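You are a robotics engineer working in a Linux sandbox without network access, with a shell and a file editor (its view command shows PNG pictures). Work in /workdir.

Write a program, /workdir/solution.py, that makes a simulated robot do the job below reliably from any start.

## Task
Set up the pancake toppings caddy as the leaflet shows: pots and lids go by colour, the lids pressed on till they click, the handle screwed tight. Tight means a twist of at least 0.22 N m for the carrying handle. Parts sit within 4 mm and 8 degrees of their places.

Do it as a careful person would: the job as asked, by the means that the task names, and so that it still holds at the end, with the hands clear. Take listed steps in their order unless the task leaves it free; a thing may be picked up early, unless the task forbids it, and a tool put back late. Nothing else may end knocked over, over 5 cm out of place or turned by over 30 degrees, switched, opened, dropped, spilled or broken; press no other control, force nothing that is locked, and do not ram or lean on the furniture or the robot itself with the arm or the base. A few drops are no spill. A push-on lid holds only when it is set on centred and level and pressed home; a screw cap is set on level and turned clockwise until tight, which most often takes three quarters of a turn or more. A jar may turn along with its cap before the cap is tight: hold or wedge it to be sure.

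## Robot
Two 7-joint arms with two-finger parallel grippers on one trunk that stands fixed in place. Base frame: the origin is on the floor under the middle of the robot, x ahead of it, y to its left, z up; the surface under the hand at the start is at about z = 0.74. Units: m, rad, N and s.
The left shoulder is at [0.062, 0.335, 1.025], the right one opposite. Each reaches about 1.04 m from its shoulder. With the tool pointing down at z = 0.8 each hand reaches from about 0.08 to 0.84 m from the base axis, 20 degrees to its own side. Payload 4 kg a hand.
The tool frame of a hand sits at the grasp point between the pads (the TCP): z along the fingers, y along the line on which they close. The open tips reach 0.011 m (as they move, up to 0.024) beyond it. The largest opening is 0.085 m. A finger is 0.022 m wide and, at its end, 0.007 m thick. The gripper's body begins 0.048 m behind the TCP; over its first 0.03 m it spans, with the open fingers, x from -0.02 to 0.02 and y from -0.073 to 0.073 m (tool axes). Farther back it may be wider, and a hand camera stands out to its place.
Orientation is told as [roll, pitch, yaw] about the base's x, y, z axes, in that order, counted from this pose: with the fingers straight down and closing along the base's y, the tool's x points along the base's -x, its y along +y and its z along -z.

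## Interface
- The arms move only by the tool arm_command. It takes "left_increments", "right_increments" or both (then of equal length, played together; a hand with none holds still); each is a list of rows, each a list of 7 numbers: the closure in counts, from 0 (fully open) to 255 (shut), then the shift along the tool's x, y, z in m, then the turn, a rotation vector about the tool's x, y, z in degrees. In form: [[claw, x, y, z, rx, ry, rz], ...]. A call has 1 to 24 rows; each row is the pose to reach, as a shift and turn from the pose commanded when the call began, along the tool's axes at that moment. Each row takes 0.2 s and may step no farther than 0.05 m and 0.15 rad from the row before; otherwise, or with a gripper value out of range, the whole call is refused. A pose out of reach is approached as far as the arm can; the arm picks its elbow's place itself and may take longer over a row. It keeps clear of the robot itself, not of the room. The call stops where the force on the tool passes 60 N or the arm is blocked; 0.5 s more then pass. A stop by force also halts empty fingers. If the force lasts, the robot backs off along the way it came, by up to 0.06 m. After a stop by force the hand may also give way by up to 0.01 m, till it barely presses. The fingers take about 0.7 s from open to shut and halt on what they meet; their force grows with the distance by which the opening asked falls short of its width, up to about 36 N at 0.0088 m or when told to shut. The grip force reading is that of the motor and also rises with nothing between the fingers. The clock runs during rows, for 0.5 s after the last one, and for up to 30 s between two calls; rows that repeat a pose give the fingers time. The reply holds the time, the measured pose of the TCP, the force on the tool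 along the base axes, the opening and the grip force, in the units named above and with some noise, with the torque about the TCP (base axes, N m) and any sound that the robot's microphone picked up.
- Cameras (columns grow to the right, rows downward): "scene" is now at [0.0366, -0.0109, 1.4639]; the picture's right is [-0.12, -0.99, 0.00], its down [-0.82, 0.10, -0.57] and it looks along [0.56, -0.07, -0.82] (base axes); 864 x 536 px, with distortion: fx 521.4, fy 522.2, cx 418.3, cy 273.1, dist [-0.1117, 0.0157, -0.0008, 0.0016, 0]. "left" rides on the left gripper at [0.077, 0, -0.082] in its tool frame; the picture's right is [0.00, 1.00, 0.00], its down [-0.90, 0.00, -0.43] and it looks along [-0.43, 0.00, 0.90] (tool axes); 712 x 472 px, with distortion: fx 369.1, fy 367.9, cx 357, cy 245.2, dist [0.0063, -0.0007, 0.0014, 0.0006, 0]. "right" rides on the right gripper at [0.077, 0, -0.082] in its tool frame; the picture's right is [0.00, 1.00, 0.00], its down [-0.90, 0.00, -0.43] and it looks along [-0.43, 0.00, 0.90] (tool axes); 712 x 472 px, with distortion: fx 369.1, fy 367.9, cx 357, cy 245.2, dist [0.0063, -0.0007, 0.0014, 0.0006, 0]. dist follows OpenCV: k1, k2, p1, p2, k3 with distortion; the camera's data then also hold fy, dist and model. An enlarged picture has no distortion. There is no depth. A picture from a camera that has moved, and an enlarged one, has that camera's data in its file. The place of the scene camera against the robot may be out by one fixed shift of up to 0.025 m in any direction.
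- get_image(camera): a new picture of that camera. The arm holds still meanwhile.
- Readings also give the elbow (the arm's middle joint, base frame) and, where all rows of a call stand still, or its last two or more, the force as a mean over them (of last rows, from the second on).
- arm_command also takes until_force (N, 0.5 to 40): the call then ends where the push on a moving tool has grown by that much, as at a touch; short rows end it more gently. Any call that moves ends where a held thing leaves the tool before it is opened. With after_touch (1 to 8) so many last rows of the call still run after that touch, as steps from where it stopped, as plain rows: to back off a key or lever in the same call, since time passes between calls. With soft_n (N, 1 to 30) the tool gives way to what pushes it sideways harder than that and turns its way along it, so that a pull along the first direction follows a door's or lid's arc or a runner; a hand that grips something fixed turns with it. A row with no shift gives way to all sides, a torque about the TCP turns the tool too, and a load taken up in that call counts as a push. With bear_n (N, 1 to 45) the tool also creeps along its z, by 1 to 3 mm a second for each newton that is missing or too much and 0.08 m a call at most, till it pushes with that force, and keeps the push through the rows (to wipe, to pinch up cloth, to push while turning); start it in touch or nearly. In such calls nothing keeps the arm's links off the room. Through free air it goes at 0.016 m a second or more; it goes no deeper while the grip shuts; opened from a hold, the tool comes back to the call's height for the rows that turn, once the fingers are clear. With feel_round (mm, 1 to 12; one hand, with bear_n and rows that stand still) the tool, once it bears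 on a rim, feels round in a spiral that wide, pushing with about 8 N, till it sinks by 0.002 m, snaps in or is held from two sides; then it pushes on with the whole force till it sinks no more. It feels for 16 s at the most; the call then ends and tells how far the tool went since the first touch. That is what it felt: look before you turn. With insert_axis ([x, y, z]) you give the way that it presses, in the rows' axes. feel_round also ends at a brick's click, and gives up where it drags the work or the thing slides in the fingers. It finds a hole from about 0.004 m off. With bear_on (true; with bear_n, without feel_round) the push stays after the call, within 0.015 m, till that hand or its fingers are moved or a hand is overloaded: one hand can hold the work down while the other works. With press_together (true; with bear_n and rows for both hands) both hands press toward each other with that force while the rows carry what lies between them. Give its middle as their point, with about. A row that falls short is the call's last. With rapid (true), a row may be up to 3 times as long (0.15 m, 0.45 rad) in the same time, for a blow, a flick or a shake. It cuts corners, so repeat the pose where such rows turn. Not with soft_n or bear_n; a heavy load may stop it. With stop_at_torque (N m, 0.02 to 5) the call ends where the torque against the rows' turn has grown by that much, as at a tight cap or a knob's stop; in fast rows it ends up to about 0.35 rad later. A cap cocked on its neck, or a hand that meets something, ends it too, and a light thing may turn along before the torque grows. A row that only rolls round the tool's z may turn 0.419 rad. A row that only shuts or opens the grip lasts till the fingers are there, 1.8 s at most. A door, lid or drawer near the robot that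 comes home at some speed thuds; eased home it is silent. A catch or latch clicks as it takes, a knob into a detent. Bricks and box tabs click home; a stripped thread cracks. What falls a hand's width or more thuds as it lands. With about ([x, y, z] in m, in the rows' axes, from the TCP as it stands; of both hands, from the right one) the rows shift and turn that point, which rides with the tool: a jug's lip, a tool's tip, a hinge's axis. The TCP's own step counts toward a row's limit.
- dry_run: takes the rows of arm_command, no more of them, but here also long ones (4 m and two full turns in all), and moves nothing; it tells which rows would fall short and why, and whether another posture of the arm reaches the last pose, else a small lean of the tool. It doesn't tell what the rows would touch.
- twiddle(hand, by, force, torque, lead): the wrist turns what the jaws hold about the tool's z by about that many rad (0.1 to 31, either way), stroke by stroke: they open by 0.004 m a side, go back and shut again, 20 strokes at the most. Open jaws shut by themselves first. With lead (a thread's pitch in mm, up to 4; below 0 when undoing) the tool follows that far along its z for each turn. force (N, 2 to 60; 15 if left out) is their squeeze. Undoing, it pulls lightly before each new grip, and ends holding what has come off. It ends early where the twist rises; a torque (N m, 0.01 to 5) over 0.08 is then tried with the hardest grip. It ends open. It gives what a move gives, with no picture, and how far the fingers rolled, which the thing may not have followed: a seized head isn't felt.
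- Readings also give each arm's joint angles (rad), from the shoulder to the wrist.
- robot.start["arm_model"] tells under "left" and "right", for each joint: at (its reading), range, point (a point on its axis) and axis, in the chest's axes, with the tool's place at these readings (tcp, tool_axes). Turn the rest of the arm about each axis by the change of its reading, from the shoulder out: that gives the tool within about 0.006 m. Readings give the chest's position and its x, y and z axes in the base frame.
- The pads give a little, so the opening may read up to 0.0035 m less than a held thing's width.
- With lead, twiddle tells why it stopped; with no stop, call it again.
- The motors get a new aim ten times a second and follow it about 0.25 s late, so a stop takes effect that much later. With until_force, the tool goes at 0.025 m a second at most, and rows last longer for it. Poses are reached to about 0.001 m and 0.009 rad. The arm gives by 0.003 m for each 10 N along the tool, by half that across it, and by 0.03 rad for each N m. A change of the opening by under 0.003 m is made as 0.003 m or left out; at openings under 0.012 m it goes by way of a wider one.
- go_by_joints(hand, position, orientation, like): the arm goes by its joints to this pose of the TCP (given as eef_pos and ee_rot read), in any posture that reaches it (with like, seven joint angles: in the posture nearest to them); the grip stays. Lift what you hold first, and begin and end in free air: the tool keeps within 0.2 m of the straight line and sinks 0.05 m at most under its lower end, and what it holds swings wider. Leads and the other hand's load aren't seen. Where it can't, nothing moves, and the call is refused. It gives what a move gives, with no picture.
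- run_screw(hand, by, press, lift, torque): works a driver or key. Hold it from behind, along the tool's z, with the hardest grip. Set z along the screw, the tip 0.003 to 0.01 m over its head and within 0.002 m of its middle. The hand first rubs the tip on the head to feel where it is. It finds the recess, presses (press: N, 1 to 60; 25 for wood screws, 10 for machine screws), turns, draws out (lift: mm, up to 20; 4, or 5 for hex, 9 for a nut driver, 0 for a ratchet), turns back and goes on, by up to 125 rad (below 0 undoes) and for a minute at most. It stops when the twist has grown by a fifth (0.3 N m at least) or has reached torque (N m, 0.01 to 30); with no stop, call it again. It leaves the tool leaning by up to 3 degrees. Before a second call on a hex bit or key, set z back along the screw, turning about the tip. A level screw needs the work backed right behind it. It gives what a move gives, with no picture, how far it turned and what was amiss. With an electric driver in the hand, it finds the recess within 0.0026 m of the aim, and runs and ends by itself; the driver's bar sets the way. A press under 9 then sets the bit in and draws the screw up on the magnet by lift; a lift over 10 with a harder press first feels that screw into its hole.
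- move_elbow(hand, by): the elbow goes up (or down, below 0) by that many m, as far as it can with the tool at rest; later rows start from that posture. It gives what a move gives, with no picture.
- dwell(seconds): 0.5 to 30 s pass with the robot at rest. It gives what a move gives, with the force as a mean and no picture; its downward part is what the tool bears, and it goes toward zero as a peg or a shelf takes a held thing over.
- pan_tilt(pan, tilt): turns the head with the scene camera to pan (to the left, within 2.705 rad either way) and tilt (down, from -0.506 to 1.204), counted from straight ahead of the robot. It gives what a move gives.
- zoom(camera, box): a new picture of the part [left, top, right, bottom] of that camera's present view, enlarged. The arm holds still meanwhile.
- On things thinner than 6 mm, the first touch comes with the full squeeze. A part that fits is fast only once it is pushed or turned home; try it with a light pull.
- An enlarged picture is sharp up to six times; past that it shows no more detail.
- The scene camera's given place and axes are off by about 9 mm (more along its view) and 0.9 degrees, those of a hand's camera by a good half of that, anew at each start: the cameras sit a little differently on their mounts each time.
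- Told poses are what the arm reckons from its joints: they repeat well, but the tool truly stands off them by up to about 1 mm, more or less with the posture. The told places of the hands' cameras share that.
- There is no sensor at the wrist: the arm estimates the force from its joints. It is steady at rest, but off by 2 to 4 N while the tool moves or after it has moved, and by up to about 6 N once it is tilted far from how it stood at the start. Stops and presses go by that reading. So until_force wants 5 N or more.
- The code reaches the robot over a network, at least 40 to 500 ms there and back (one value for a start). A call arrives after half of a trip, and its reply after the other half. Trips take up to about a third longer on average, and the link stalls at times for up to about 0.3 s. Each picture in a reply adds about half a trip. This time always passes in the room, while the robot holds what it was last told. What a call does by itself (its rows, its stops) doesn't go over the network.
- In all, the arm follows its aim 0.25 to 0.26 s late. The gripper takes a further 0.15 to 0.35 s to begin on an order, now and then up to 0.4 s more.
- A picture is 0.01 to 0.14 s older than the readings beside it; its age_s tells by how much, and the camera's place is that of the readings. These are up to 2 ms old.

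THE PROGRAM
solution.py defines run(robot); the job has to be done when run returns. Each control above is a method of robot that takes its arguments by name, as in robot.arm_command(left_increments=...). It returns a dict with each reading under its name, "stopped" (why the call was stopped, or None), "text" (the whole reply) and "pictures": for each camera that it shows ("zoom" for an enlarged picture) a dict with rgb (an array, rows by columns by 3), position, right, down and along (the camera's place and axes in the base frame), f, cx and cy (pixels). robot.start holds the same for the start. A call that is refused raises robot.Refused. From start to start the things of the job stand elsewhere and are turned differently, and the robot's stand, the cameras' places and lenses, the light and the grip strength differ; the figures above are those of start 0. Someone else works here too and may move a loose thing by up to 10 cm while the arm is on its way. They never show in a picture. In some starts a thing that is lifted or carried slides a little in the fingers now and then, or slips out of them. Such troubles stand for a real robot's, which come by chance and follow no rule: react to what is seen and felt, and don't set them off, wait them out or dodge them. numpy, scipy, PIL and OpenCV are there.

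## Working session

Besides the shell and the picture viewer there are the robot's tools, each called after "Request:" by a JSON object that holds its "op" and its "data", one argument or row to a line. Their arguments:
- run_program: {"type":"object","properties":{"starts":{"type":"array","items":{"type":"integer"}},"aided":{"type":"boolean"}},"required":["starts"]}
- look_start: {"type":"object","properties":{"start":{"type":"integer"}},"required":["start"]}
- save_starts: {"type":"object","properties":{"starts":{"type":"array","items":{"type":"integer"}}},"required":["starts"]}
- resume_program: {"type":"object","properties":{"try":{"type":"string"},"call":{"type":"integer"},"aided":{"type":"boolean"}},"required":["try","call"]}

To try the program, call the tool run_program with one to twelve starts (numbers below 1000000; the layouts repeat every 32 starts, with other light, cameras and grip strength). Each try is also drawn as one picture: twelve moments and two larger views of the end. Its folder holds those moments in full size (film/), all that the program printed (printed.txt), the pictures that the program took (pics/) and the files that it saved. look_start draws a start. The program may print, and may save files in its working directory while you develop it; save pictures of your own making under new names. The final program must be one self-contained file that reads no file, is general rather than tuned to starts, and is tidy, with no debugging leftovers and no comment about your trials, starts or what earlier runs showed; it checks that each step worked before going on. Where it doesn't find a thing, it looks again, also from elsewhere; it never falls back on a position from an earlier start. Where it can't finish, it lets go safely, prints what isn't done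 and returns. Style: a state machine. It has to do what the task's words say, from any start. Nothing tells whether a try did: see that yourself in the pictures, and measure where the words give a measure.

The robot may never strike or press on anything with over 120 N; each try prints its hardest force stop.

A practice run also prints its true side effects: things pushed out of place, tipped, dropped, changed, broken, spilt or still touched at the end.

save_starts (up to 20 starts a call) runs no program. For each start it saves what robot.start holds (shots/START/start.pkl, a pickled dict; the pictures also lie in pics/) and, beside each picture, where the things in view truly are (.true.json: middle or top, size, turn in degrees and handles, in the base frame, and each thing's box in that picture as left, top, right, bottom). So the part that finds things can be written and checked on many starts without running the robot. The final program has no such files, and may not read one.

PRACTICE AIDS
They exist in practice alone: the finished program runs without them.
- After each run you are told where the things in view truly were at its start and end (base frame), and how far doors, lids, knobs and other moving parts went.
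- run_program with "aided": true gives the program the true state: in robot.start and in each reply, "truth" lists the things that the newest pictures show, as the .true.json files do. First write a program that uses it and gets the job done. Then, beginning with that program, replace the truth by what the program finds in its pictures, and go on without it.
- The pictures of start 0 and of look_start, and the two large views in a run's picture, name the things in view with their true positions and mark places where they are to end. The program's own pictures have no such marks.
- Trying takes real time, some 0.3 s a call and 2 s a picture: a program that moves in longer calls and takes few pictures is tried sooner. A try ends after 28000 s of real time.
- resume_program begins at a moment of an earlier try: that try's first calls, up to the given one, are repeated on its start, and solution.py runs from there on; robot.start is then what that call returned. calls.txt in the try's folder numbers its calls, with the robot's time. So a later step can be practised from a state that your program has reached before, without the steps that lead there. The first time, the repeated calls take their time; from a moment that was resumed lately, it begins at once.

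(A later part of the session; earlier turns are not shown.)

```bash
cd /workdir && cat src/50_things*
```

```text
# --------------------------------------------------------------------------------------
# The things on the table: where they are, how they are held and where they belong.
# --------------------------------------------------------------------------------------

# `tool` is the tool's pose on the part; `slack` is how much wider the fingers open to get there.
# Only a `final` grip may put the part in its seat.
Grip = namedtuple("Grip", "tool width slack cost final")

DECK_HEIGHT = 0.0445
POT_HEIGHT = 0.031
FLOOR_HEIGHT = 0.014
UPRIGHT = np.eye(4)


def tipped(model, degrees):
    """The model's pose when it is tipped over that far and touches the floor, with its middle over the origin."""
    rotation = turn("z", np.pi / 2) @ turn("x", np.radians(degrees))
    x, y, _ = moved(rotation, model.middle)
    return shift(-x, -y, -moved(rotation, model.points)[:, 2].min()) @ rotation


def attitudes(model, step, most=180, spins=(UPRIGHT,)):
    """Poses on the floor for all ways of leaning up to `most` degrees, about `step` degrees apart."""
    return [heading @ tipped(model, tilt) @ spin for tilt in range(0, most + 1, step)
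            for heading in turns(360 / max(round(360 / step * np.sin(np.radians(tilt))), 1)) for spin in spins]


def grips_from_above(width, floor, pitches, yaws=(0,), offsets=(0,), slacks=(0.012,), rolls=(0,), final_pitch=30):
    """Grips whose lowest finger tip ends at the height `floor`, at `offsets` along the pads from the part's middle."""
    grips = []
    for pitch, yaw, offset, slack, roll in itertools.product(
            np.radians(pitches), np.radians(yaws), offsets, slacks, np.radians(rolls)):
        height = floor + FINGER_HALF_WIDTH * abs(np.sin(pitch)) + width / 2 * abs(np.sin(roll))
        tips = level((0, 0, height), yaw) @ turn("x", roll) @ tool_pose((offset, 0, 0), 0, pitch)
        grips.append(Grip(tips @ shift(z=-finger_reach(width)), width, slack, 100 * max(0.012 - slack, 0),
                          abs(pitch) <= np.radians(final_pitch) and not roll))
    return grips


def grips_aslant(width, height, pitches, beyond=0.007, yaws=(0,), cost=0.0):
    """Grips pitched to either side of a part's axis, whose finger tips pass the axis at that height by `beyond`."""
    return [Grip(tool_pose((0, 0, height), yaw, side * pitch) @ shift(z=beyond - finger_reach(width)),
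                 width, 0.012, cost, False)
            for yaw, pitch, side in itertools.product(np.radians(yaws), np.radians(pitches), (1, -1))]


class Place(namedtuple("Place", "holder seat")):
    """A pose on the holder, or in the base frame if there is none."""

    @property
    def where(self):
        return self.holder.where @ self.seat if self.holder else self.seat


class Thing:
    """It is searched for on the table in the `sought` poses; `enough` is the support at which it counts as seen."""

    def __init__(self, name, model, sought=(UPRIGHT,), enough=0.6):
        self.name, self.model, self.sought, self.enough = name, model, sought, enough
        self.place = None

    @property
    def where(self):
        return self.place.where if self.place else None

    @property
    def holder(self):
        return self.place.holder if self.place else None

    @property
    def middle(self):
        return moved(self.where, self.model.middle)

    @property
    def tumbled(self):
        """Whether it neither stands on the table nor sits in a holder."""
        return not self.holder and (tilt_of(self.where) > 0.05 or abs(self.where[2, 3] - TABLE) > 0.002)

    def shows_in(self, fit):
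        return fit.support >= self.enough and fit.matched >= 15

    def stances(self):
        """The poses at the origin of the table in which it is searched for."""
        return [shift(z=TABLE) @ turned @ rest for rest in self.sought
                for turned in turns(10)[:36 if tilt_of(rest) else int(np.ceil(36 / len(self.model.alike)))]]


class Part(Thing):
    """A thing that goes into one of its `seats` on the cooler, at that `step` of the leaflet.

    It is free when `entry` above the seat, and has gone in when it stops less than `play` above it.
    It may be set down on the table in its `rests`; after a fall it may lie in any of its `falls`.
    """

    def __init__(self, step, name, model, grips, seats, entry, play, falls, rests=(UPRIGHT,), **looks):
        super().__init__(name, model, **looks)
        self.step, self.grips, self.seats, self.entry, self.play = step, grips, seats, entry, play
        self.falls, self.rests = falls, rests
        self.done = False


LEANS = (0, 12, -12, 24, -24, 36, -36)


def ice_packs():
    grips = grips_from_above(0.054, 0.004, (0, 15, -15, 30, -30, 45, -45), [90], (0.033, -0.033), (0.012, 0.006), (0, 6, -6))
    bays = [shift(x, 0, FLOOR_HEIGHT) for x in BAYS]
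    return [Part(2, "ice pack", ICE_PACK, grips, bays, 0.022, 0.0028, attitudes(ICE_PACK, 24, 48, turns(15)[:12]))
            for _ in bays]


def deck():
    return Part(3, "deck", DECK, grips_from_above(0.028, 0.0155, LEANS[:5], range(0, 360, 36)),
                [shift(z=DECK_HEIGHT) @ way for way in turns(180)], 0.052, 0.0035, attitudes(DECK, 20, 20, turns(15)))


def handle():
    grips = (grips_from_above(0.036, 0.046, [0]) + grips_aslant(0.036, 0.0545, (30, 42, 55, 68, 82, 100, 118, 145))
             + grips_aslant(0.022, 0.008, (62, 82, 100, 118, 145, 175), cost=1))
    rests = (UPRIGHT, tipped(HANDLE, 82.5))
    return Part(4, "handle", HANDLE, grips, [shift(z=DECK_HEIGHT + 0.029)], 0.024, 0.0075, attitudes(HANDLE, 20), rests,
                sought=rests, enough=0.45)


def pot(colour):
    grips = grips_from_above(0.052, 0.033, LEANS) + grips_aslant(0.052, 0.026, (48, 70, 90, 112, 135, 157, 178), cost=0.5)
    return Part(5, f"{colour} pot", POTS[colour], grips, [shift(*HOLES[colour], POT_HEIGHT)], 0.036, 0.008,
                attitudes(POTS[colour], 18), (UPRIGHT, tipped(POTS[colour], 90)), enough=0.5)


def lid(colour):
    """It is righted by its rim: from its knob onto its side, then onto its edge, from where it falls flat."""
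    model = LIDS[colour]
    grips = (grips_from_above(0.019, 0.0115, LEANS, final_pitch=12)
             + grips_aslant(0.0574, 0.005, (20, 45, 70, 88, 100, 122, 145, 170), cost=1))
    return Part(6, f"{colour} lid", model, grips, [shift(*HOLES[colour], POT_HEIGHT + 0.045)], 0.022, 0.006,
                attitudes(model, 18), (UPRIGHT, tipped(model, 52), tipped(model, 144.6)))


def spoons():
    """A spoon that lies is taken aslant, with the fingers' corners just off the table, and stood in a hole."""
    grips = grips_from_above(0.011, 0.061, LEANS[:3], (0, 180), slacks=(0.018,))
    for pitch in (35, 47, 59):
        beyond = (0.0042 - FINGER_HALF_WIDTH * np.cos(np.radians(pitch))) / np.sin(np.radians(pitch))
        grips += grips_aslant(0.011, 0.070, [pitch], beyond, (90, 270), 0.5)
    sockets = [shift(*socket, FLOOR_HEIGHT) for socket in SOCKETS.values()]
    return [Part(7, "spoon", SPOON, grips, sockets, 0.068, 0.015, attitudes(SPOON, 10), sought=[tipped(SPOON, 90)], enough=0.45)
            for _ in sockets]


def solids_of(things):
    return [solid for thing in things for solid in thing.model.at(thing.where)]


def has_room(thing, where, solids):
    """Whether the thing could be there without lying deep within the table or the solids."""
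    return clearance(moved(where, thing.model.skin) + (0, 0, 0.004), solids, 0) > -0.006


def settled(part, where):
    """A measured pose without its noise: standing on the table, or turned about a round part's axis till x is level."""
    if tilt_of(where) < 0.14 and abs(where[2, 3] - TABLE) < 0.004:
        return level((*where[:2, 3], TABLE), bearing(where[:, 0]))
    return where if part.model in (ICE_PACK, DECK) else where @ turn("z", np.arctan2(-where[2, 0], where[2, 1]))


class Table:
    """What is known of the things on the table."""

    def __init__(self):
        self.leaflet = Thing("leaflet", LEAFLET)
        self.cooler = Thing("cooler", COOLER, enough=0.4)
        self.rack = Thing("spoon rack", RACK, enough=0.66)
        self.parts = [*ice_packs(), deck(), handle(), *map(pot, CORNERS), *map(lid, CORNERS), *spoons()]
        self.things = [self.leaflet, self.cooler, self.rack] + self.parts
        self.deck = self.parts[2]
        loose = [self.leaflet, self.deck, self.rack, self.cooler]
        self.loose = loose + [part for step in (2, 6, 4, 5) for part in self.parts if part.step == step]
        for spoon, hole in zip(self.parts[-4:], RACK_HOLES):
            spoon.place = Place(self.rack, hole)

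    @property
    def search_order(self):
        """The things that stand on the table, plain ones first so that they are not taken for the others."""
        return [thing for thing in self.loose + self.parts[-4:] if not thing.holder]

    def known(self):
        return [thing for thing in self.things if thing.place and (thing.holder or thing).place]

    def landmarks(self):
        """The things whose outlines are sharp enough to calibrate a camera by."""
        return [part for part in self.parts if part.place and part.model not in (HANDLE, SPOON)]

    def solids(self, *leave_out):
        return solids_of(thing for thing in self.known() if thing not in leave_out) + SURROUNDINGS

    def marker(self, thing):
        """The thing to look at to learn where this one is."""
        thing = thing.holder or thing
        return self.deck if thing is self.cooler and self.deck.done else thing

    def put(self, thing, where):
        """Notes a measured pose; what the thing is fixed to goes along."""
        if thing.holder:
            thing, where = thing.holder, where @ inverse(thing.place.seat)
        thing.place = Place(None, where)

    def seat_deck(self, where):
        """From now on the cooler's frame is that of the deck, with its coloured rings."""
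        self.deck.place = Place(self.cooler, shift(z=DECK_HEIGHT))
        self.put(self.deck, where)

    def vacant(self, part, holder, seats):
        taken = [other.place.seat for other in self.parts
                 if other is not part and other.model is part.model and other.holder is holder]
        return [Place(holder, seat) for seat in seats if all(apart(seat, other) > 0.01 for other in taken)]

    def free_spots(self, part):
        """Points of bare table for setting the part down, the roomiest first."""
        solids = self.solids(part)
        grid = [np.array([x, y, TABLE]) for x in np.arange(0.36, 0.66, 0.03) for y in np.arange(-0.36, 0.37, 0.04)
                if abs(y) + part.model.radius < 0.42]
        enough = part.model.radius + 0.06

        def room(spot):
            return min(solid.distance(np.array([spot + (0, 0, 0.007)]), enough) for solid in solids)

        spots = []
        for gap, spot in sorted(((room(spot), spot) for spot in grid),
                                key=lambda item: 0.08 * length(item[1][:2] - (0.48, 0)) - item[0]):
            if gap > part.model.radius + 0.015 and all(length(spot - other) > 0.15 for other in spots):
                spots.append(spot)
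        return spots[:4]

    def fit(self, thing, views, where, spread):
        """Fits the thing, at rest within about `spread` of the pose, to the views."""
        lying = tilt_of(where) > 0.5
        freedom = (spread, spread, 0.003 * lying, 0.1 * lying, 0.1 * lying, spread / thing.model.radius)
        screens = self.solids(thing)
        views = [view.behind(screens) for view in views]
        return Fit(thing.model, where, freedom, tumbled=lying).vote(views, spread).refine(views, max(spread / 6, 0.002 + 0.004 * lying))

    def confirm(self, thing, views, spread=0.008):
        """Measures the thing anew if it still is about where it was."""
        fit = self.fit(thing, views, thing.where, spread)
        if thing.shows_in(fit):
            self.put(thing, fit.where)
        return thing.shows_in(fit)

    def beside(self, thing):
        """The other things' solids: all, and those that could be taken for this one by their colour."""
        others = [other for other in self.known() if thing not in (other, other.holder) and other is not thing.holder]
        return solids_of(others), solids_of(other for other in others
                                            if other is self.leaflet or other.model.colour == thing.model.colour)

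    def candidates(self, thing, views, around=(0.62, 0.0), radius=0.68):
        """Fits at the likeliest places of the thing on the table, the best first."""
        solids, rivals = self.beside(thing)
        if thing.model.colour in CORNERS and self.deck.place:
            rivals += solids_of([self.deck])
        stances = [stance @ thing.place.seat if thing.holder else stance for stance in thing.stances()]
        guesses = [guess for view in views
                   for guess in Search(view.behind(rivals), around, radius).best_places(thing.model.patches, stances, 5)]
        least = max(0.12, 0.55 * max(score for score, _ in guesses))
        fits = [(score, self.fit(thing, views, where, min(thing.model.radius / 4, 0.035)))
                for score, where in guesses if score > least]
        return [fit for score, fit in sorted(fits, key=lambda item: -item[0] - 2 * item[1].support)
                if has_room(thing, fit.where, solids)]

    def examine(self, part, views, around, radius):
        """Searches views from several sides for a part that may lie anyhow and on anything; returns whether it was found."""
        solids, rivals = self.beside(part)
        searches = [Search(view.behind(rivals), around, radius) for view in views]
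        guesses = []
        for fall in part.falls:
            scores = sum(search.scores(part.model.patches, shift(z=TABLE) @ fall, 20) for search in searches) / len(views)
            lift, i, j = np.unravel_index(scores.argmax(), scores.shape)
            guesses.append((scores.max(), shift(*searches[0].places[i, j], TABLE + lift * Search.LAYER) @ fall))
        likely = [where for score, where in sorted(guesses, key=lambda item: -item[0])[:24] if score > 0.1]
        seats = [seat.where for seat in self.vacant(part, self.cooler, part.seats)]
        views = [view.behind(solids) for view in views]
        fits = [Fit(part.model, where, (0.01, 0.01, 0.01, 0.3, 0.3, 0.3), tumbled=True).refine(views, 0.008)
                for where in likely + seats]
        fits = [fit for fit in fits if fit.support >= 0.45 and fit.matched >= 40 and has_room(part, fit.where, solids)]
        if fits:
            part.place = Place(None, settled(part, max(fits, key=lambda fit: fit.merit).where))
        return bool(fits)

    def measure_spin(self, spoon, views):
        """Finds which way a spoon faces in its hole; returns whether it stands there at all."""
        views = [view.behind(self.solids(spoon)) for view in views]
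        fit = max((Fit(SPOON, spoon.where @ way, (0.001, 0.001, 0.0003, 0, 0, 0.5)).refine(views, 0.003) for way in turns(30)),
                  key=lambda fit: fit.merit)
        spin = bearing((inverse(spoon.where) @ fit.where)[:, 0])
        spoon.place = spoon.place._replace(seat=spoon.place.seat @ turn("z", spin))
        return spoon.shows_in(fit)

    def put_best(self, thing, view):
        """Takes the likeliest place in the view as a first guess."""
        thing.place = None
        for fit in self.candidates(thing, [view])[:1]:
            self.put(thing, fit.where)

    def seek(self, thing, views, around, radius):
        """Searches the views near a point; returns whether the thing was found."""
        fits = [fit for fit in self.candidates(thing, views, around, radius) if thing.shows_in(fit)]
        if fits:
            self.put(thing, fits[0].where)
        return bool(fits)


class Head:
    """The scene camera."""

    def __init__(self, link, arms):
        self.link, self.arms = link, arms
        picture = link.robot.start["pictures"]["scene"]
        self.camera = Camera(picture, told_frame(picture))
        self.wide = None

    def view_of(self, picture):
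        return View(picture, self.camera, told_frame(picture), [solid for arm in self.arms for solid in arm.solids()])

    def face(self, pan):
        self.link.call("pan_tilt", pan=pan, tilt=0.95)

    def look(self):
        self.wide = self.view_of(self.link.call("get_image", camera="scene")["pictures"]["scene"])
        return self.wide

    def zoom(self, point, radius):
        """An enlarged view of what lies within the radius of a point."""
        half = self.wide.size / 2 * np.clip(2.4 * radius * self.wide.scale(pose(point)) / self.wide.size[1], 0.2, 1)
        middle = np.clip(self.wide.project(point), half, self.wide.size - half)
        box = [int(edge) for edge in (*(middle - half), *(middle + half))]
        return self.view_of(self.link.call("zoom", camera="scene", box=box)["pictures"]["zoom"])


def align(camera, sightings, reach):
    """Moves the camera's mount, and the fits as far as they are free, onto the edges in each fit's views."""
    for reach in narrowing(reach):
        for fit, views in sightings:
            fit.retrace(views, reach)
        adjust([fit for fit, _ in sightings], reach, camera)


def calibrate_hand(arm, views, table):
    """Finds the camera's mount from the fingers and from the parallax of things; returns the things it measured."""
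    fingers = Fit(arm.hand.fingers, np.eye(4), (0.0003, 0.0003, 0.0004, 0, 0, 0.002), np.eye(4))
    sightings = {arm: (fingers, [view.of_carrier() for view in views])}
    align(arm.camera, sightings.values(), 0.012)
    for thing in table.landmarks():
        showing = [view for view in views if view.shows(view.project(thing.middle), 30)]
        nearest = sorted(showing, key=lambda view: length(view.project(thing.middle) - view.centre))[:1]
        for found in table.candidates(thing, nearest, thing.middle, 0.06)[:1] if len(showing) > 1 else []:
            sightings[thing] = (Fit(thing.model, found.where, (0.02, 0.02, 0.0005, 0, 0, 0.1)),
                                [view.behind(table.solids(thing)) for view in showing])
    align(arm.camera, sightings.values(), 0.008)
    measured = [thing for thing, (fit, _) in sightings.items() if thing is not arm and thing.shows_in(fit)]
    if fingers.support < 0.5 or sum(sightings[thing][0].matched for thing in measured) < 200:
        raise Trouble(f"the {arm.name} camera's pictures do not agree")
    for thing in measured:
        table.put(thing, sightings[thing][0].where)
    return measured


def calibrate_head(view, table, seen):
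    """Finds the camera's mount from things that the hands have measured since the view showed them as `seen`."""
    sightings = []
    for thing, where in seen.items():
        fit, views = Fit(thing.model, thing.where, (0.0005, 0.0005, 0, 0, 0, 0.005)), [view.behind(table.solids(thing))]
        where = min((where @ way for way in thing.model.alike), key=lambda where: length(where - thing.where))
        fit.traces = [(view, trace(view, fit.outlines, where @ inverse(fit.offset), 0.002))]
        sightings.append((fit, views))
    adjust([fit for fit, _ in sightings], 0.06, view.camera)
    align(view.camera, sightings, 0.004)
    if sum(thing.shows_in(fit) for thing, (fit, _) in zip(seen, sightings)) < 3:
        raise Trouble("the head's picture does not agree with the hands'")
```

```bash
cd /workdir && cat src/60_planning*
```

```text
# --------------------------------------------------------------------------------------
# Planning: which hand takes a part how, where it sets it down, and by which way it goes.
# --------------------------------------------------------------------------------------

ROOM = 0.012
REGRIP_COST = 4.0
TRAVEL_STEP = 0.025
HEADROOM = 0.018
CARRYING_HEIGHT, TRAVELLING_HEIGHT = 0.028, 0.065

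# The grip is taken on the part turned by `way`, one of its alike turns; the move is `final` if it ends in a seat.
Plan = namedtuple("Plan", "cost arm grip way goal final")


def room_for(arm, grip, tool, solids):
    """How clear the open hand stays on its way down to the tool pose."""
    skin = hand_model(round((grip.width + grip.slack) * 1000)).skin
    room = ROOM
    for height in (0, 0.015, 0.035, 0.06, 0.09):
        if room > 0.001:
            room = clearance(moved(arm.in_reach(shift(z=height) @ tool), skin), solids, room)
    return room


def easiest_hold(arm, grip, part, place, solids):
    """The alike turn of the part at the place for which the grip, and a rise from it, come easiest: (cost, turn)."""
    rise = shift(z=part.entry if place.holder else 0.025)
    tools = [place.where @ way @ grip.tool for way in part.model.alike]
    strains = [max(arm.strain(tool), arm.strain(rise @ tool)) for tool in tools]
    best = (np.inf, np.eye(4))
    for index in np.argsort(strains):
        if strains[index] >= best[0]:
            break
        room = room_for(arm, grip, tools[index], solids)
        eye, middle = moved(rise @ tools[index], HAND_CAMERA), moved(rise @ place.where, [part.model.middle])
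        blind = any(solid.hides(eye, middle, 0.012)[0] for solid in solids if solid.high[2] > middle[0, 2] + 0.02)
        cost = strains[index] + 3 * (1 - room / ROOM) ** 2 + blind
        if room > 0.001 and cost < best[0]:
            best = (cost, part.model.alike[index])
    return best


def resting_places(table, part):
    """Where the part may be set down to take it with another grip or the other hand."""
    if part.model is SPOON:
        holes = table.vacant(part, table.rack, RACK_HOLES) + table.vacant(part, table.cooler, part.seats)
        return [hole._replace(seat=hole.seat @ way) for hole in holes for way in turns(30)]
    return [Place(None, level(spot, yaw) @ rest) for spot in table.free_spots(part) for rest in part.rests
            for yaw in ([0] if part.model.round and not tilt_of(rest) else np.radians([0, 120, 240]))]


def plan_transfer(table, arms, part, held=None, set_down=False):
    """The first move on the cheapest way into a seat, or None.

    `held` is the (arm, grip) that has the part now; with `set_down` it is to be set down and taken anew first.
    """
    options = [(arm, grip) for arm in arms for grip in part.grips] + ([held] if held else [])
    solids = table.solids(part)

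    def holds(place):
        return place, [easiest_hold(arm, grip, part, place, solids) for arm, grip in options]

    def cheapest(origin, targets):
        plans = [Plan(pick + put + grip.cost + to_go, arm, grip, way, place._replace(seat=place.seat @ turned), not to_go)
                 for (place, target), to_go in targets
                 for (arm, grip), (pick, way), (put, turned) in zip(options, origin, target) if grip.final or to_go]
        return min(plans, key=lambda plan: plan.cost, default=Plan(np.inf, *[None] * 5))

    start = [(0 if option is held else np.inf, np.eye(4)) for option in options] if held else holds(part.place)[1]
    finals = [(holds(seat), 0) for seat in table.vacant(part, table.cooler, part.seats)]
    regrips = []
    if set_down or cheapest(start, finals).cost > REGRIP_COST + 2:
        rests = [holds(place) for place in resting_places(table, part)]
        for _ in range(2):
            regrips = [(rest, REGRIP_COST + cheapest(rest[1], finals + regrips).cost) for rest in rests]
    plan = cheapest(start, regrips if set_down else finals + regrips)
    return plan if plan.cost < np.inf else None


class Relief:
    """The height of what stands on the table, on a grid."""

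    CELL = 0.003
    CORNER = np.array([0.0, -0.9])

    def __init__(self, solids):
        heights = np.full((400, 600), TABLE, np.float32)
        for solid in solids:
            footprint = np.zeros(heights.shape, np.uint8)
            cv2.fillConvexPoly(footprint, cv2.convexHull(np.int32(self.cells(solid.points)[:, ::-1].copy())), 1)
            cells = np.argwhere(footprint)
            roofs = solid.planes[solid.planes[:, 2] > 0.3]
            tops = -((cells * self.CELL + self.CORNER) @ roofs[:, :2].T + roofs[:, 3]) / roofs[:, 2]
            np.maximum.at(heights, tuple(cells.T), tops.min(1, initial=solid.high[2]))
        self.grown = {margin: cv2.dilate(heights, cv2.getStructuringElement(cv2.MORPH_ELLIPSE, (2 * margin // 3 + 1,) * 2))
                      for margin in (3, 15, 36)}

    def cells(self, points):
        return np.round((points[:, :2] - self.CORNER) / self.CELL).astype(int)

    def under(self, points, margin_mm):
        """The greatest height within the margin of each point."""
        return self.grown[margin_mm][tuple(np.clip(self.cells(points), 0, (399, 599)).T)]


def curves(start, goal):
    """Lines over the table from place to place: the straight one, then bows to either side."""
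    chord = goal[:2] - start[:2]
    aside = np.array([-chord[1], chord[0]]) / (length(chord) + 1e-9)
    share = np.linspace(0, 1, 40)[:, None]
    for along, bow in [(0.5, 0)] + list(itertools.product((0.2, 0.6, 1.0, 1.3), (0.1, -0.1, 0.22, -0.22, 0.36, -0.36))):
        line = start[:2] + 2 * share * (1 - share) * (along * chord + bow * aside) + share ** 2 * chord
        low, high = np.min([start[:2], goal[:2], (0.31, -0.58)], 0), np.max([start[:2], goal[:2], (0.85, 0.50)], 0)
        if np.all((line > low - 0.001) & (line < high + 0.001)):
            yield line


def sweeps(start, goal, line):
    """Poses along the line in fine steps, for each way round in which the tool can turn."""
    (first_yaw, first_lean), (last_yaw, last_lean) = yaw_and_lean(start), yaw_and_lean(goal)
    run = np.r_[0, np.cumsum(np.linalg.norm(np.diff(line, axis=0), axis=1) + 1e-9)]
    short = wrapped(last_yaw - first_yaw)
    for swing in (short, short - np.copysign(2 * np.pi, short)):
        count = 2 + int(max(run[-1] / TRAVEL_STEP, (abs(swing) + length(last_lean - first_lean)) / 0.13))
        yield [level((*(np.interp(share * run[-1], run, column) for column in line.T),
                      start[2, 3] * (1 - share) + goal[2, 3] * share), first_yaw + swing * share)
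               @ from_step(np.r_[0, 0, 0, first_lean * (1 - share) + last_lean * share]) @ pose(rotation=FINGERS_DOWN)
               for share in np.linspace(0, 1, count)]


def over_the_top(arm, way, body, relief, floor):
    """The way, raised wherever the body (tool frame) would come too near to things or to the table."""
    steps = np.arange(len(way))
    slack = 0.03 * np.maximum(abs(steps - steps[:, None]) - 1, 0)
    for _ in range(2):
        way, needed = [arm.in_reach(tool) for tool in way], []
        for step, tool in enumerate(way):
            points = moved(tool, body)
            ground = relief.under(points, 15 if 1 < step < len(way) - 2 else 3)
            needed.append(tool[2, 3] + max((np.maximum(ground + HEADROOM, TABLE + floor) - points[:, 2]).max(), 0))
        way = [shift(z=height - tool[2, 3]) @ tool for tool, height in zip(way, (needed - slack).max(1))]
    return way


def route(arm, goal, hand, load, solids):
    """A clear way to the goal. A load (points in the tool frame) goes low and over bare table as far as it can."""
    start, relief, body = arm.tool, Relief(solids), np.vstack([hand, load])
    best, least = None, np.inf
    for line in curves(place_of(start), place_of(goal)):
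        for way in sweeps(start, goal, line):
            if len(load):
                way[1:-1] = [shift(z=TABLE - moved(tool, body)[:, 2].min()) @ tool for tool in way[1:-1]]
            way = over_the_top(arm, way, body, relief, CARRYING_HEIGHT if len(load) else TRAVELLING_HEIGHT)
            if not arm.can_follow(way):
                continue
            if not len(load):
                return way + [goal]
            loads = [moved(tool, load) for tool in way]
            risk = sum(0.3 + 25 * (points[:, 2].min() - TABLE) + 1.5 * (relief.under(points, 36).max() > TABLE + 0.002)
                       + 3 * ramp(points[:, 0].mean(), 0.38, 0.30) for points in loads)
            if risk < least:
                best, least = way + [goal], risk
    if best is None:
        raise Trouble(f"no clear way for the {arm.name} hand")
    return best


def viewpoints(arm, point, distance, slant, used, solids, margin):
    """Tool poses with a clear view of the point: first the easy ones near that slant, least like the `used` ones."""
    def novelty(tool, other):
        baseline = length(moved(tool, HAND_CAMERA) - moved(other, HAND_CAMERA)) / distance
        return min(baseline, 0.7) * 4 + min(length(to_step(inverse(other) @ tool)[3:]), 1.6)

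    def cost(tool):
        swing = abs(arm.posture(tool).twist - arm.reading("joint angles")[6])
        return (arm.strain(tool) - 3 * lean_of(tool) + 3 * abs(np.arcsin(tool[2, 0]) + slant) + 0.1 * swing
                - min((novelty(tool, other) for other in used), default=0))

    tools = [aimed(point, yaw, pitch, distance) for yaw in np.radians(np.arange(0, 360, 20))
             for pitch in (0.35, 0.15, -0.05, -0.25, -0.5, -0.75)]
    screens = [solid for solid in solids if solid.distance(np.array([point]), 0.01) > 0.005]
    for tool in sorted((tool for tool in tools if arm.strain(tool) < np.inf), key=cost):
        if (clearance(moved(tool, arm.hand.skin), solids, margin) >= margin
                and not any(screen.hides(moved(tool, HAND_CAMERA), np.array([point]))[0] for screen in screens)):
            yield tool
```

```bash
cd /workdir && cat src/70_job*
```

```text
# --------------------------------------------------------------------------------------
# The job.
# --------------------------------------------------------------------------------------

HOVER = 0.07
SQUEEZE = 0.009
LEAD_IN = 0.004
MOVED_AT_MOST = 0.14
TIGHT_TORQUE = 0.33
THREAD_PITCH_MM = 1.25
PRESS_LIMIT = 52
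SPIN_TOLERANCE = 0.075
TROUBLES_PER_PART = 10


class State(enum.Enum):
    """Each state names the method of `Job` that works it and returns the next state."""

    CALIBRATE = "calibrate"
    SURVEY = "survey"
    CHOOSE = "choose"
    APPROACH = "approach"
    GRASP = "grasp"
    CARRY = "carry"
    INSERT = "insert"
    SCREW = "screw"
    PRESS = "press"
    RELEASE = "release"
    INSPECT = "inspect"
    RECOVER = "recover"
    GIVE_UP = "give_up"
    END = None


class Job:
    def __init__(self, robot):
        self.link = Link(robot)
        self.arms = [Arm(self.link, name) for name in ("left", "right")]
        self.head = Head(self.link, self.arms)
        self.table = Table()
        self.calibrated = False
        self.part = None        # the part being worked on
        self.plan = None        # its present move
        self.held = None        # its pose in the tool frame while it is in the hand
        self.taken = None       # that pose as it was when the fingers shut
        self.portrait = None
        self.troubles = Counter()

    def run(self):
        state = State.CALIBRATE
        while state is not State.END:
            try:
                state = getattr(self, state.value)()
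            except Trouble as trouble:
                print(f"{self.part.name if self.part else state.value}: {trouble}")
                self.troubles[self.part] += 1
                if state is State.GIVE_UP:
                    break
                state = State.RECOVER if self.troubles[self.part] < TROUBLES_PER_PART else State.GIVE_UP
        missing = [part.name for part in self.table.parts if not part.done]
        print("Not done: " + ", ".join(missing) if missing else "The caddy is set up.")

    # ---- States ----

    def calibrate(self):
        """Learns how each camera really sits on its mount, from things on the table."""
        table = self.table
        for arm in self.arms:
            arm.unfold()
        self.head.face(0)
        wide = self.head.look()
        for thing in table.search_order:
            table.put_best(thing, wide)
        seen, measured = {thing: thing.where for thing in table.landmarks()}, []
        if not seen:
            raise Trouble("nothing is in sight")
        for arm in self.arms:
            target = min(seen, key=lambda part: length(part.middle[:2] - (0.5, 0.28 * arm.side)) - part.model.radius)
            measured += calibrate_hand(arm, self.views_of(arm, target.middle, (0.34, 0.32, 0.29, 0.27, 0.26), 0.06), table)
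        calibrate_head(wide, table, {thing: seen[thing] for thing in measured})
        self.calibrated = True
        return State.SURVEY

    def survey(self):
        """Finds everything that is not in the caddy yet."""
        self.park()
        wide = self.head.look()
        for thing in map(self.table.marker, self.table.search_order):
            large = thing.model.radius > 0.065 and not self.troubles[thing]
            if not (large and thing.place and self.table.confirm(thing, [wide], 0.04)):
                self.locate(thing, wide)
        return State.CHOOSE

    def choose(self):
        """Takes up the easiest part of the leaflet's next step."""
        table = self.table
        waiting = [part for part in table.parts if not part.done]
        if not waiting:
            return State.INSPECT
        self.part = waiting[0]
        self.review()
        step = sorted((part for part in waiting if part.step == waiting[0].step), key=lambda part: part.middle[0])
        plans = ((part, plan_transfer(table, self.arms, part)) for part in step)
        self.part, self.plan = next(((part, plan) for part, plan in plans if plan), (self.part, None))
        if not self.plan:
            raise Trouble("no grip gets it to its place")
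        if self.plan.goal.holder and table.marker(self.plan.goal.holder) is table.cooler:
            self.sight(self.plan.arm, table.cooler)
        return State.APPROACH

    def approach(self):
        """Hovers over the part and measures it; plans anew if it is not where it was thought to be."""
        table, part = self.table, self.part
        for _ in range(4):
            if part.tumbled:
                self.sight(self.plan.arm, part)
                self.replan()
            arm, grip, planned = self.plan.arm, self.plan.grip, part.where
            arm.opening = grip.width + grip.slack
            self.go(arm, arm.in_reach(shift(z=HOVER) @ self.grip_pose()))
            self.measure(table.marker(part), [arm.look()])
            if apart(part.where, planned) < 0.008 and room_for(arm, grip, self.grip_pose(), table.solids(part)) > 0.001:
                return State.GRASP
            self.replan()
        raise Trouble("it does not stay in one place")

    def grasp(self):
        table, part, arm, grip = self.table, self.part, self.plan.arm, self.plan.grip
        tool, marker, from_above = self.grip_pose(), table.marker(part), arm.view
        arm.move([arm.in_reach(shift(z=HOVER - 0.01) @ tool)])
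        if arm.feel(arm.in_reach(shift(z=0.03) @ tool), tool):
            raise Trouble("the fingers touched something on the way down")
        arm.settle(tool)
        if not table.confirm(marker, [arm.look()], 0.004):
            raise Trouble("it is no longer between the fingers")
        table.confirm(marker, [from_above, arm.view], 0.002)
        arm.set_opening(grip.width - SQUEEZE)
        if not arm.grips(grip.width):
            part.place = None
            raise Trouble(f"the fingers shut to {arm.gap * 1000:.0f} mm")
        # The pads centre the part and square it up; only its place along them is taken from the pictures.
        along, _, depth = place_of(inverse(arm.tool) @ self.grip_pose())
        self.held = self.taken = shift(along, 0, depth) @ inverse(grip.tool)
        self.portrait = Portrait(arm.look_at_hand(), part.model.at(self.held))
        arm.rise(part.entry if part.holder else 0.025)
        return State.CARRY

    def carry(self):
        """Brings the part over its goal and lines it up there."""
        part, arm, goal = self.part, self.plan.arm, self.plan.goal
        part.place = None
        self.go(arm, self.goal_pose(self.entry()))
        for _ in range(3):
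            aim = self.goal_pose(self.entry())
            self.measure_hold()
            if goal.holder:
                self.measure_holder(arm.view.behind(part.model.at(arm.tool @ self.held)))
            self.go(arm, self.goal_pose(self.entry()))
            if apart(aim, self.goal_pose(self.entry())) < 0.002:
                break
        arm.settle(self.goal_pose(self.entry()))
        return State.INSERT

    def insert(self):
        """Lowers the part by feel; the height at which it stops tells whether it went in."""
        part, arm, seated = self.part, self.plan.arm, self.plan.goal.holder is not None
        self.link.heard = ""
        for feeling_round in (True, True, False):
            if not arm.feel(shift(z=-self.height() - 0.014) @ arm.tool):
                raise Trouble("it met nothing at its place")
            sunk = arm.lean(0.006 if seated else 0.004)
            if self.height() > part.play:
                self.measure_hold()
            self.check_hold()
            if self.height() < (part.play if seated else 0.012):
                if self.plan.final and part.model is HANDLE:
                    return State.SCREW
                return State.PRESS if self.plan.final and part.model in LIDS.values() else State.RELEASE
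            if seated and sunk < 0.005 and feeling_round:
                arm.command([arm.tool] * 2, bear_n=8, feel_round=3, insert_axis=(-arm.tool[2, :3]).tolist())
        raise Trouble(f"it stopped {self.height() * 1000:.0f} mm above its place")

    def screw(self):
        """Turns the handle down the post till the twist reaches the tight torque."""
        arm, turned = self.plan.arm, 0.0
        self.square_up()
        self.part.place, self.held = self.plan.goal, None
        for _ in range(4):
            reply = self.link.call("twiddle", hand=arm.name, by=25, force=20, torque=TIGHT_TORQUE, lead=THREAD_PITCH_MM)
            turned += reply["fingers rolled"]
            if "torque asked for" in (reply["stopped"] or ""):
                if turned > 2 * np.pi:
                    return State.RELEASE
                self.link.call("twiddle", hand=arm.name, by=-turned - np.pi, force=40, lead=-THREAD_PITCH_MM)
                raise Trouble("it is cocked on the thread")
        raise Trouble("it does not get tight")

    def press(self):
        """Presses the lid harder and harder till it clicks, unless it has clicked on the way down."""
        arm = self.plan.arm
        if "snap" not in self.link.heard:
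            self.square_up()
            arm.lean(0.004, until=lambda: "snap" in self.link.heard or arm.reading("ft_force")[2] > PRESS_LIMIT)
        if "snap" not in self.link.heard:
            raise Trouble("it did not click")
        return State.RELEASE

    def release(self):
        """Lets go and rises; the parts that can sit askew are looked at as well."""
        part = self.part
        part.place = self.plan.goal
        self.let_go()
        if part.model is SPOON:
            self.check_spoon()
        elif self.plan.final and part.model in (ICE_PACK, DECK):
            self.check_seat()
        part.done = self.plan.final
        return State.CHOOSE

    def inspect(self):
        """With the hands clear, looks once more at what shows of the finished caddy."""
        self.park()
        return State.END

    def recover(self):
        """Gets clear after a trouble; goes on with the part if it is still well held, else looks for it."""
        if not self.calibrated:
            return State.CALIBRATE
        if not self.plan:
            return State.SURVEY
        part, arm = self.part, self.plan.arm
        if self.held is not None:
            part.place = None
            with contextlib.suppress(Trouble):
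                self.check_hold()
                arm.rise(np.clip(self.entry() - self.height(), 0.01, 0.08))
                if arm.is_contorted():
                    self.travel(arm, arm.home)
                    arm.unfold()
                self.replan(set_down=self.troubles[part] % 2 == 0)
                return State.CARRY
        self.clear_hand()
        self.plan = None
        return State.SURVEY

    def give_up(self):
        """Lays down what is in the hand and gets the hands clear."""
        if self.plan:
            self.clear_hand()
        self.park()
        return State.END

    # ---- The present move ----

    def replan(self, set_down=False):
        held = None if self.held is None else (self.plan.arm, self.plan.grip._replace(tool=inverse(self.held)))
        plan = plan_transfer(self.table, self.arms, self.part, held, set_down)
        if not plan:
            raise Trouble("no grip gets it to its place")
        self.plan = plan

    def entry(self):
        return self.part.entry if self.plan.goal.holder else 0.02

    def grip_pose(self):
        return self.part.where @ self.plan.way @ self.plan.grip.tool

    def goal_pose(self, height):
        """The tool's pose with the held part that high above its goal."""
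        return shift(z=height) @ self.plan.goal.where @ inverse(self.held)

    def height(self):
        return (self.plan.arm.tool @ self.held - self.plan.goal.where)[2, 3]

    def check_hold(self):
        if not self.plan.arm.grips(self.plan.grip.width):
            raise Trouble("it slipped out of the fingers")

    def measure_hold(self):
        """Follows the part if it has slid or swung between the pads since it was last seen there."""
        self.check_hold()
        slide = self.portrait.follow(self.plan.arm.look_at_hand(), spins=self.part.model in (DECK, SPOON))
        if slide is not None:
            self.held = slide @ self.held

    def square_up(self):
        """If the part has slid in the fingers, takes it anew where it stands on its seat's lead-in."""
        arm, width = self.plan.arm, self.plan.grip.width
        if self.held is not self.taken:
            arm.set_opening(width + 0.008)
            self.held = self.taken
            arm.move([self.goal_pose(LEAD_IN)], step=0.005, angle_step=0.05)
            arm.set_opening(width - SQUEEZE)
            self.check_hold()

    def let_go(self):
        arm, grip = self.plan.arm, self.plan.grip
        arm.set_opening(max(arm.gap, grip.width + grip.slack))
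        self.held = None
        arm.rise(HOVER - 0.012, draw=0.012)

    def clear_hand(self):
        """Lays whatever still hangs in the fingers on bare table, opens them and rises."""
        arm = self.plan.arm
        if self.held is not None and arm.gap > arm.opening + 0.002:
            self.held = shift(z=0.05) @ self.held
            tools = [pose(spot + (0, 0, 0.2), arm.tool[:3, :3]) for spot in self.table.free_spots(self.part)]
            with contextlib.suppress(Trouble):
                self.go(arm, min(tools, key=lambda tool: arm.strain(tool) + 3 * apart(tool, arm.tool), default=arm.tool))
            arm.feel(shift(z=TABLE + 0.01 - moved(arm.tool, arm.hand.skin)[:, 2].min()) @ arm.tool)
        if self.held is not None or arm.tool[2, 3] < TABLE + 0.16:
            self.let_go()

    def check_seat(self):
        """Measures the ice pack or the deck where it was let go."""
        table, part, goal, view = self.table, self.part, self.plan.goal, self.plan.arm.look()
        if part is not table.deck:
            table.confirm(table.cooler, [view], 0.004)
        fit = table.fit(part, [view], goal.where, 0.008)
        if not part.shows_in(fit):
            part.place = None
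            raise Trouble("it is not in its place")
        if apart(fit.where, goal.where) > (0.01 if part is table.deck else 0.003):
            part.place = Place(table.cooler, inverse(table.cooler.where) @ fit.where)
            raise Trouble("it sits askew")
        if part is table.deck:
            table.seat_deck(fit.where)

    def check_spoon(self):
        """Measures which way the spoon faces, for it can spin between the pads."""
        table, part, goal = self.table, self.part, self.plan.goal
        views = self.views_of(self.plan.arm, moved(part.where, (0, 0, 0.1)), (0.155, 0.155))
        table.confirm(table.marker(part), views, 0.004)
        if not table.measure_spin(part, views):
            part.place = None
            raise Trouble("it does not stand in its hole")
        if self.plan.final and abs(bearing((inverse(goal.seat) @ part.place.seat)[:, 0])) > SPIN_TOLERANCE:
            raise Trouble("it faces the wrong way")

    def measure_holder(self, view):
        """Measures what the part is to go into, past the part; by the head if the part hides too much."""
        table = self.table
        marker = table.marker(self.plan.goal.holder)
        if self.part is not table.deck and table.confirm(marker, [view], 0.004):
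            return
        carried = self.part.model.at(self.plan.arm.tool @ self.held)
        views = [view, self.head.zoom(marker.middle, marker.model.radius + 0.03).behind(carried)]
        fit = table.fit(marker, views[1:], marker.where, 0.004)
        if fit.in_sight > 30 and not marker.shows_in(fit) and not table.seek(marker, views, marker.middle, MOVED_AT_MOST):
            raise Trouble(f"the {marker.name} is not where it was")

    # ---- Moving and looking ----

    def go(self, arm, goal):
        """Moves the hand, with what it holds, by a clear way; the other hand goes home first."""
        self.park(but=arm)
        self.travel(arm, goal)

    def travel(self, arm, goal):
        hand = hand_model(round(1000 * max(arm.gap, arm.opening))).skin
        change = to_step(inverse(arm.tool) @ goal)
        if length(change[:3]) < 0.012 and length(change[3:]) < 0.12:
            arm.move([goal])
        elif self.held is not None and arm is self.plan.arm:
            arm.move(route(arm, goal, hand, moved(self.held, self.part.model.skin), self.table.solids()), step=0.03)
        else:
            arm.move(route(arm, goal, hand, np.zeros((0, 3)), self.table.solids()))

    def park(self, but=None):
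        for arm in self.arms:
            if arm is not but and apart(arm.tool, arm.home) > 0.03:
                self.travel(arm, arm.home)
            if arm is not but and arm.is_contorted():
                arm.unfold()

    def views_of(self, arm, point, distances, margin=0.025, slant=0.0):
        """Pictures of a point by the hand's camera, from as many sides as there are distances."""
        views, used = [], []
        for distance in distances:
            tools = (tool for farther in (0, 0.04, 0.09)
                     for tool in viewpoints(arm, point, distance + farther, slant, used, self.table.solids(), margin))
            tool = next(tools, None)
            if tool is None:
                raise Trouble(f"the {arm.name} hand finds no place to look from")
            self.go(arm, tool)
            used.append(tool)
            views.append(arm.look())
        return views

    def measure(self, thing, views):
        """Measures the thing in the views; searches them if someone has moved it."""
        table = self.table
        if not table.confirm(thing, views, min(thing.model.radius / 4, 0.02)):
            if thing.tumbled or not table.seek(thing, views, thing.middle, MOVED_AT_MOST):
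                raise Trouble(f"the {thing.name} is not where it was")

    def sight(self, arm, thing):
        """Measures the thing closely, from two sides; from three if it has tumbled."""
        distances = [0.15 + 0.7 * thing.model.radius] * (2 + thing.tumbled)
        views = self.views_of(arm, thing.middle, distances, slant=0.25 * thing.tumbled)
        if not (thing.tumbled and self.table.examine(thing, views, thing.middle, 0.06)):
            self.measure(thing, views)

    def locate(self, thing, wide):
        """Searches the whole table: in the head's picture, then with the hands' cameras.

        A part that has given trouble may have fallen over, so only a hand's pictures count for it.
        """
        table, doubtful = self.table, thing in self.table.parts and not thing.done and self.troubles[thing]
        if not thing.holder:
            thing.place = None
        spots = [moved(fit.where, thing.model.middle) for fit in table.candidates(thing, [wide])[:3]]
        if doubtful:
            spots.insert(1, table.cooler.middle)
        elif any(table.seek(thing, [self.head.zoom(spot, thing.model.radius + 0.04)], spot, 0.04) for spot in spots):
            return
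        for spot in spots + [np.array([x, y, TABLE]) for x in (0.75, 0.45) for y in (0.3, 0.05, -0.2, -0.45)]:
            arm = self.arms[int(spot[1] < 0)]
            with contextlib.suppress(Trouble):
                views = self.views_of(arm, spot, (0.28, 0.28, 0.28), margin=0.06, slant=0.25)
                if doubtful and table.examine(thing, views, spot, 0.2):
                    return self.sight(arm, thing)
                if table.seek(thing, views, spot, 0.2):
                    return
        raise Trouble(f"the {thing.name} is nowhere to be seen")

    def review(self):
        """Glances over the table and follows the loose things that someone has moved."""
        table, wide = self.table, self.head.look()
        for thing in table.search_order:
            if thing.place and not thing.tumbled and table.marker(thing) is thing:
                fit = table.fit(thing, [wide], thing.where, 0.008)
                if fit.in_sight > 20 and fit.support < 0.6 * thing.enough:
                    table.seek(thing, [self.head.zoom(thing.middle, MOVED_AT_MOST + thing.model.radius)],
                               thing.middle, MOVED_AT_MOST)


def run(robot):
    Job(robot).run()
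```

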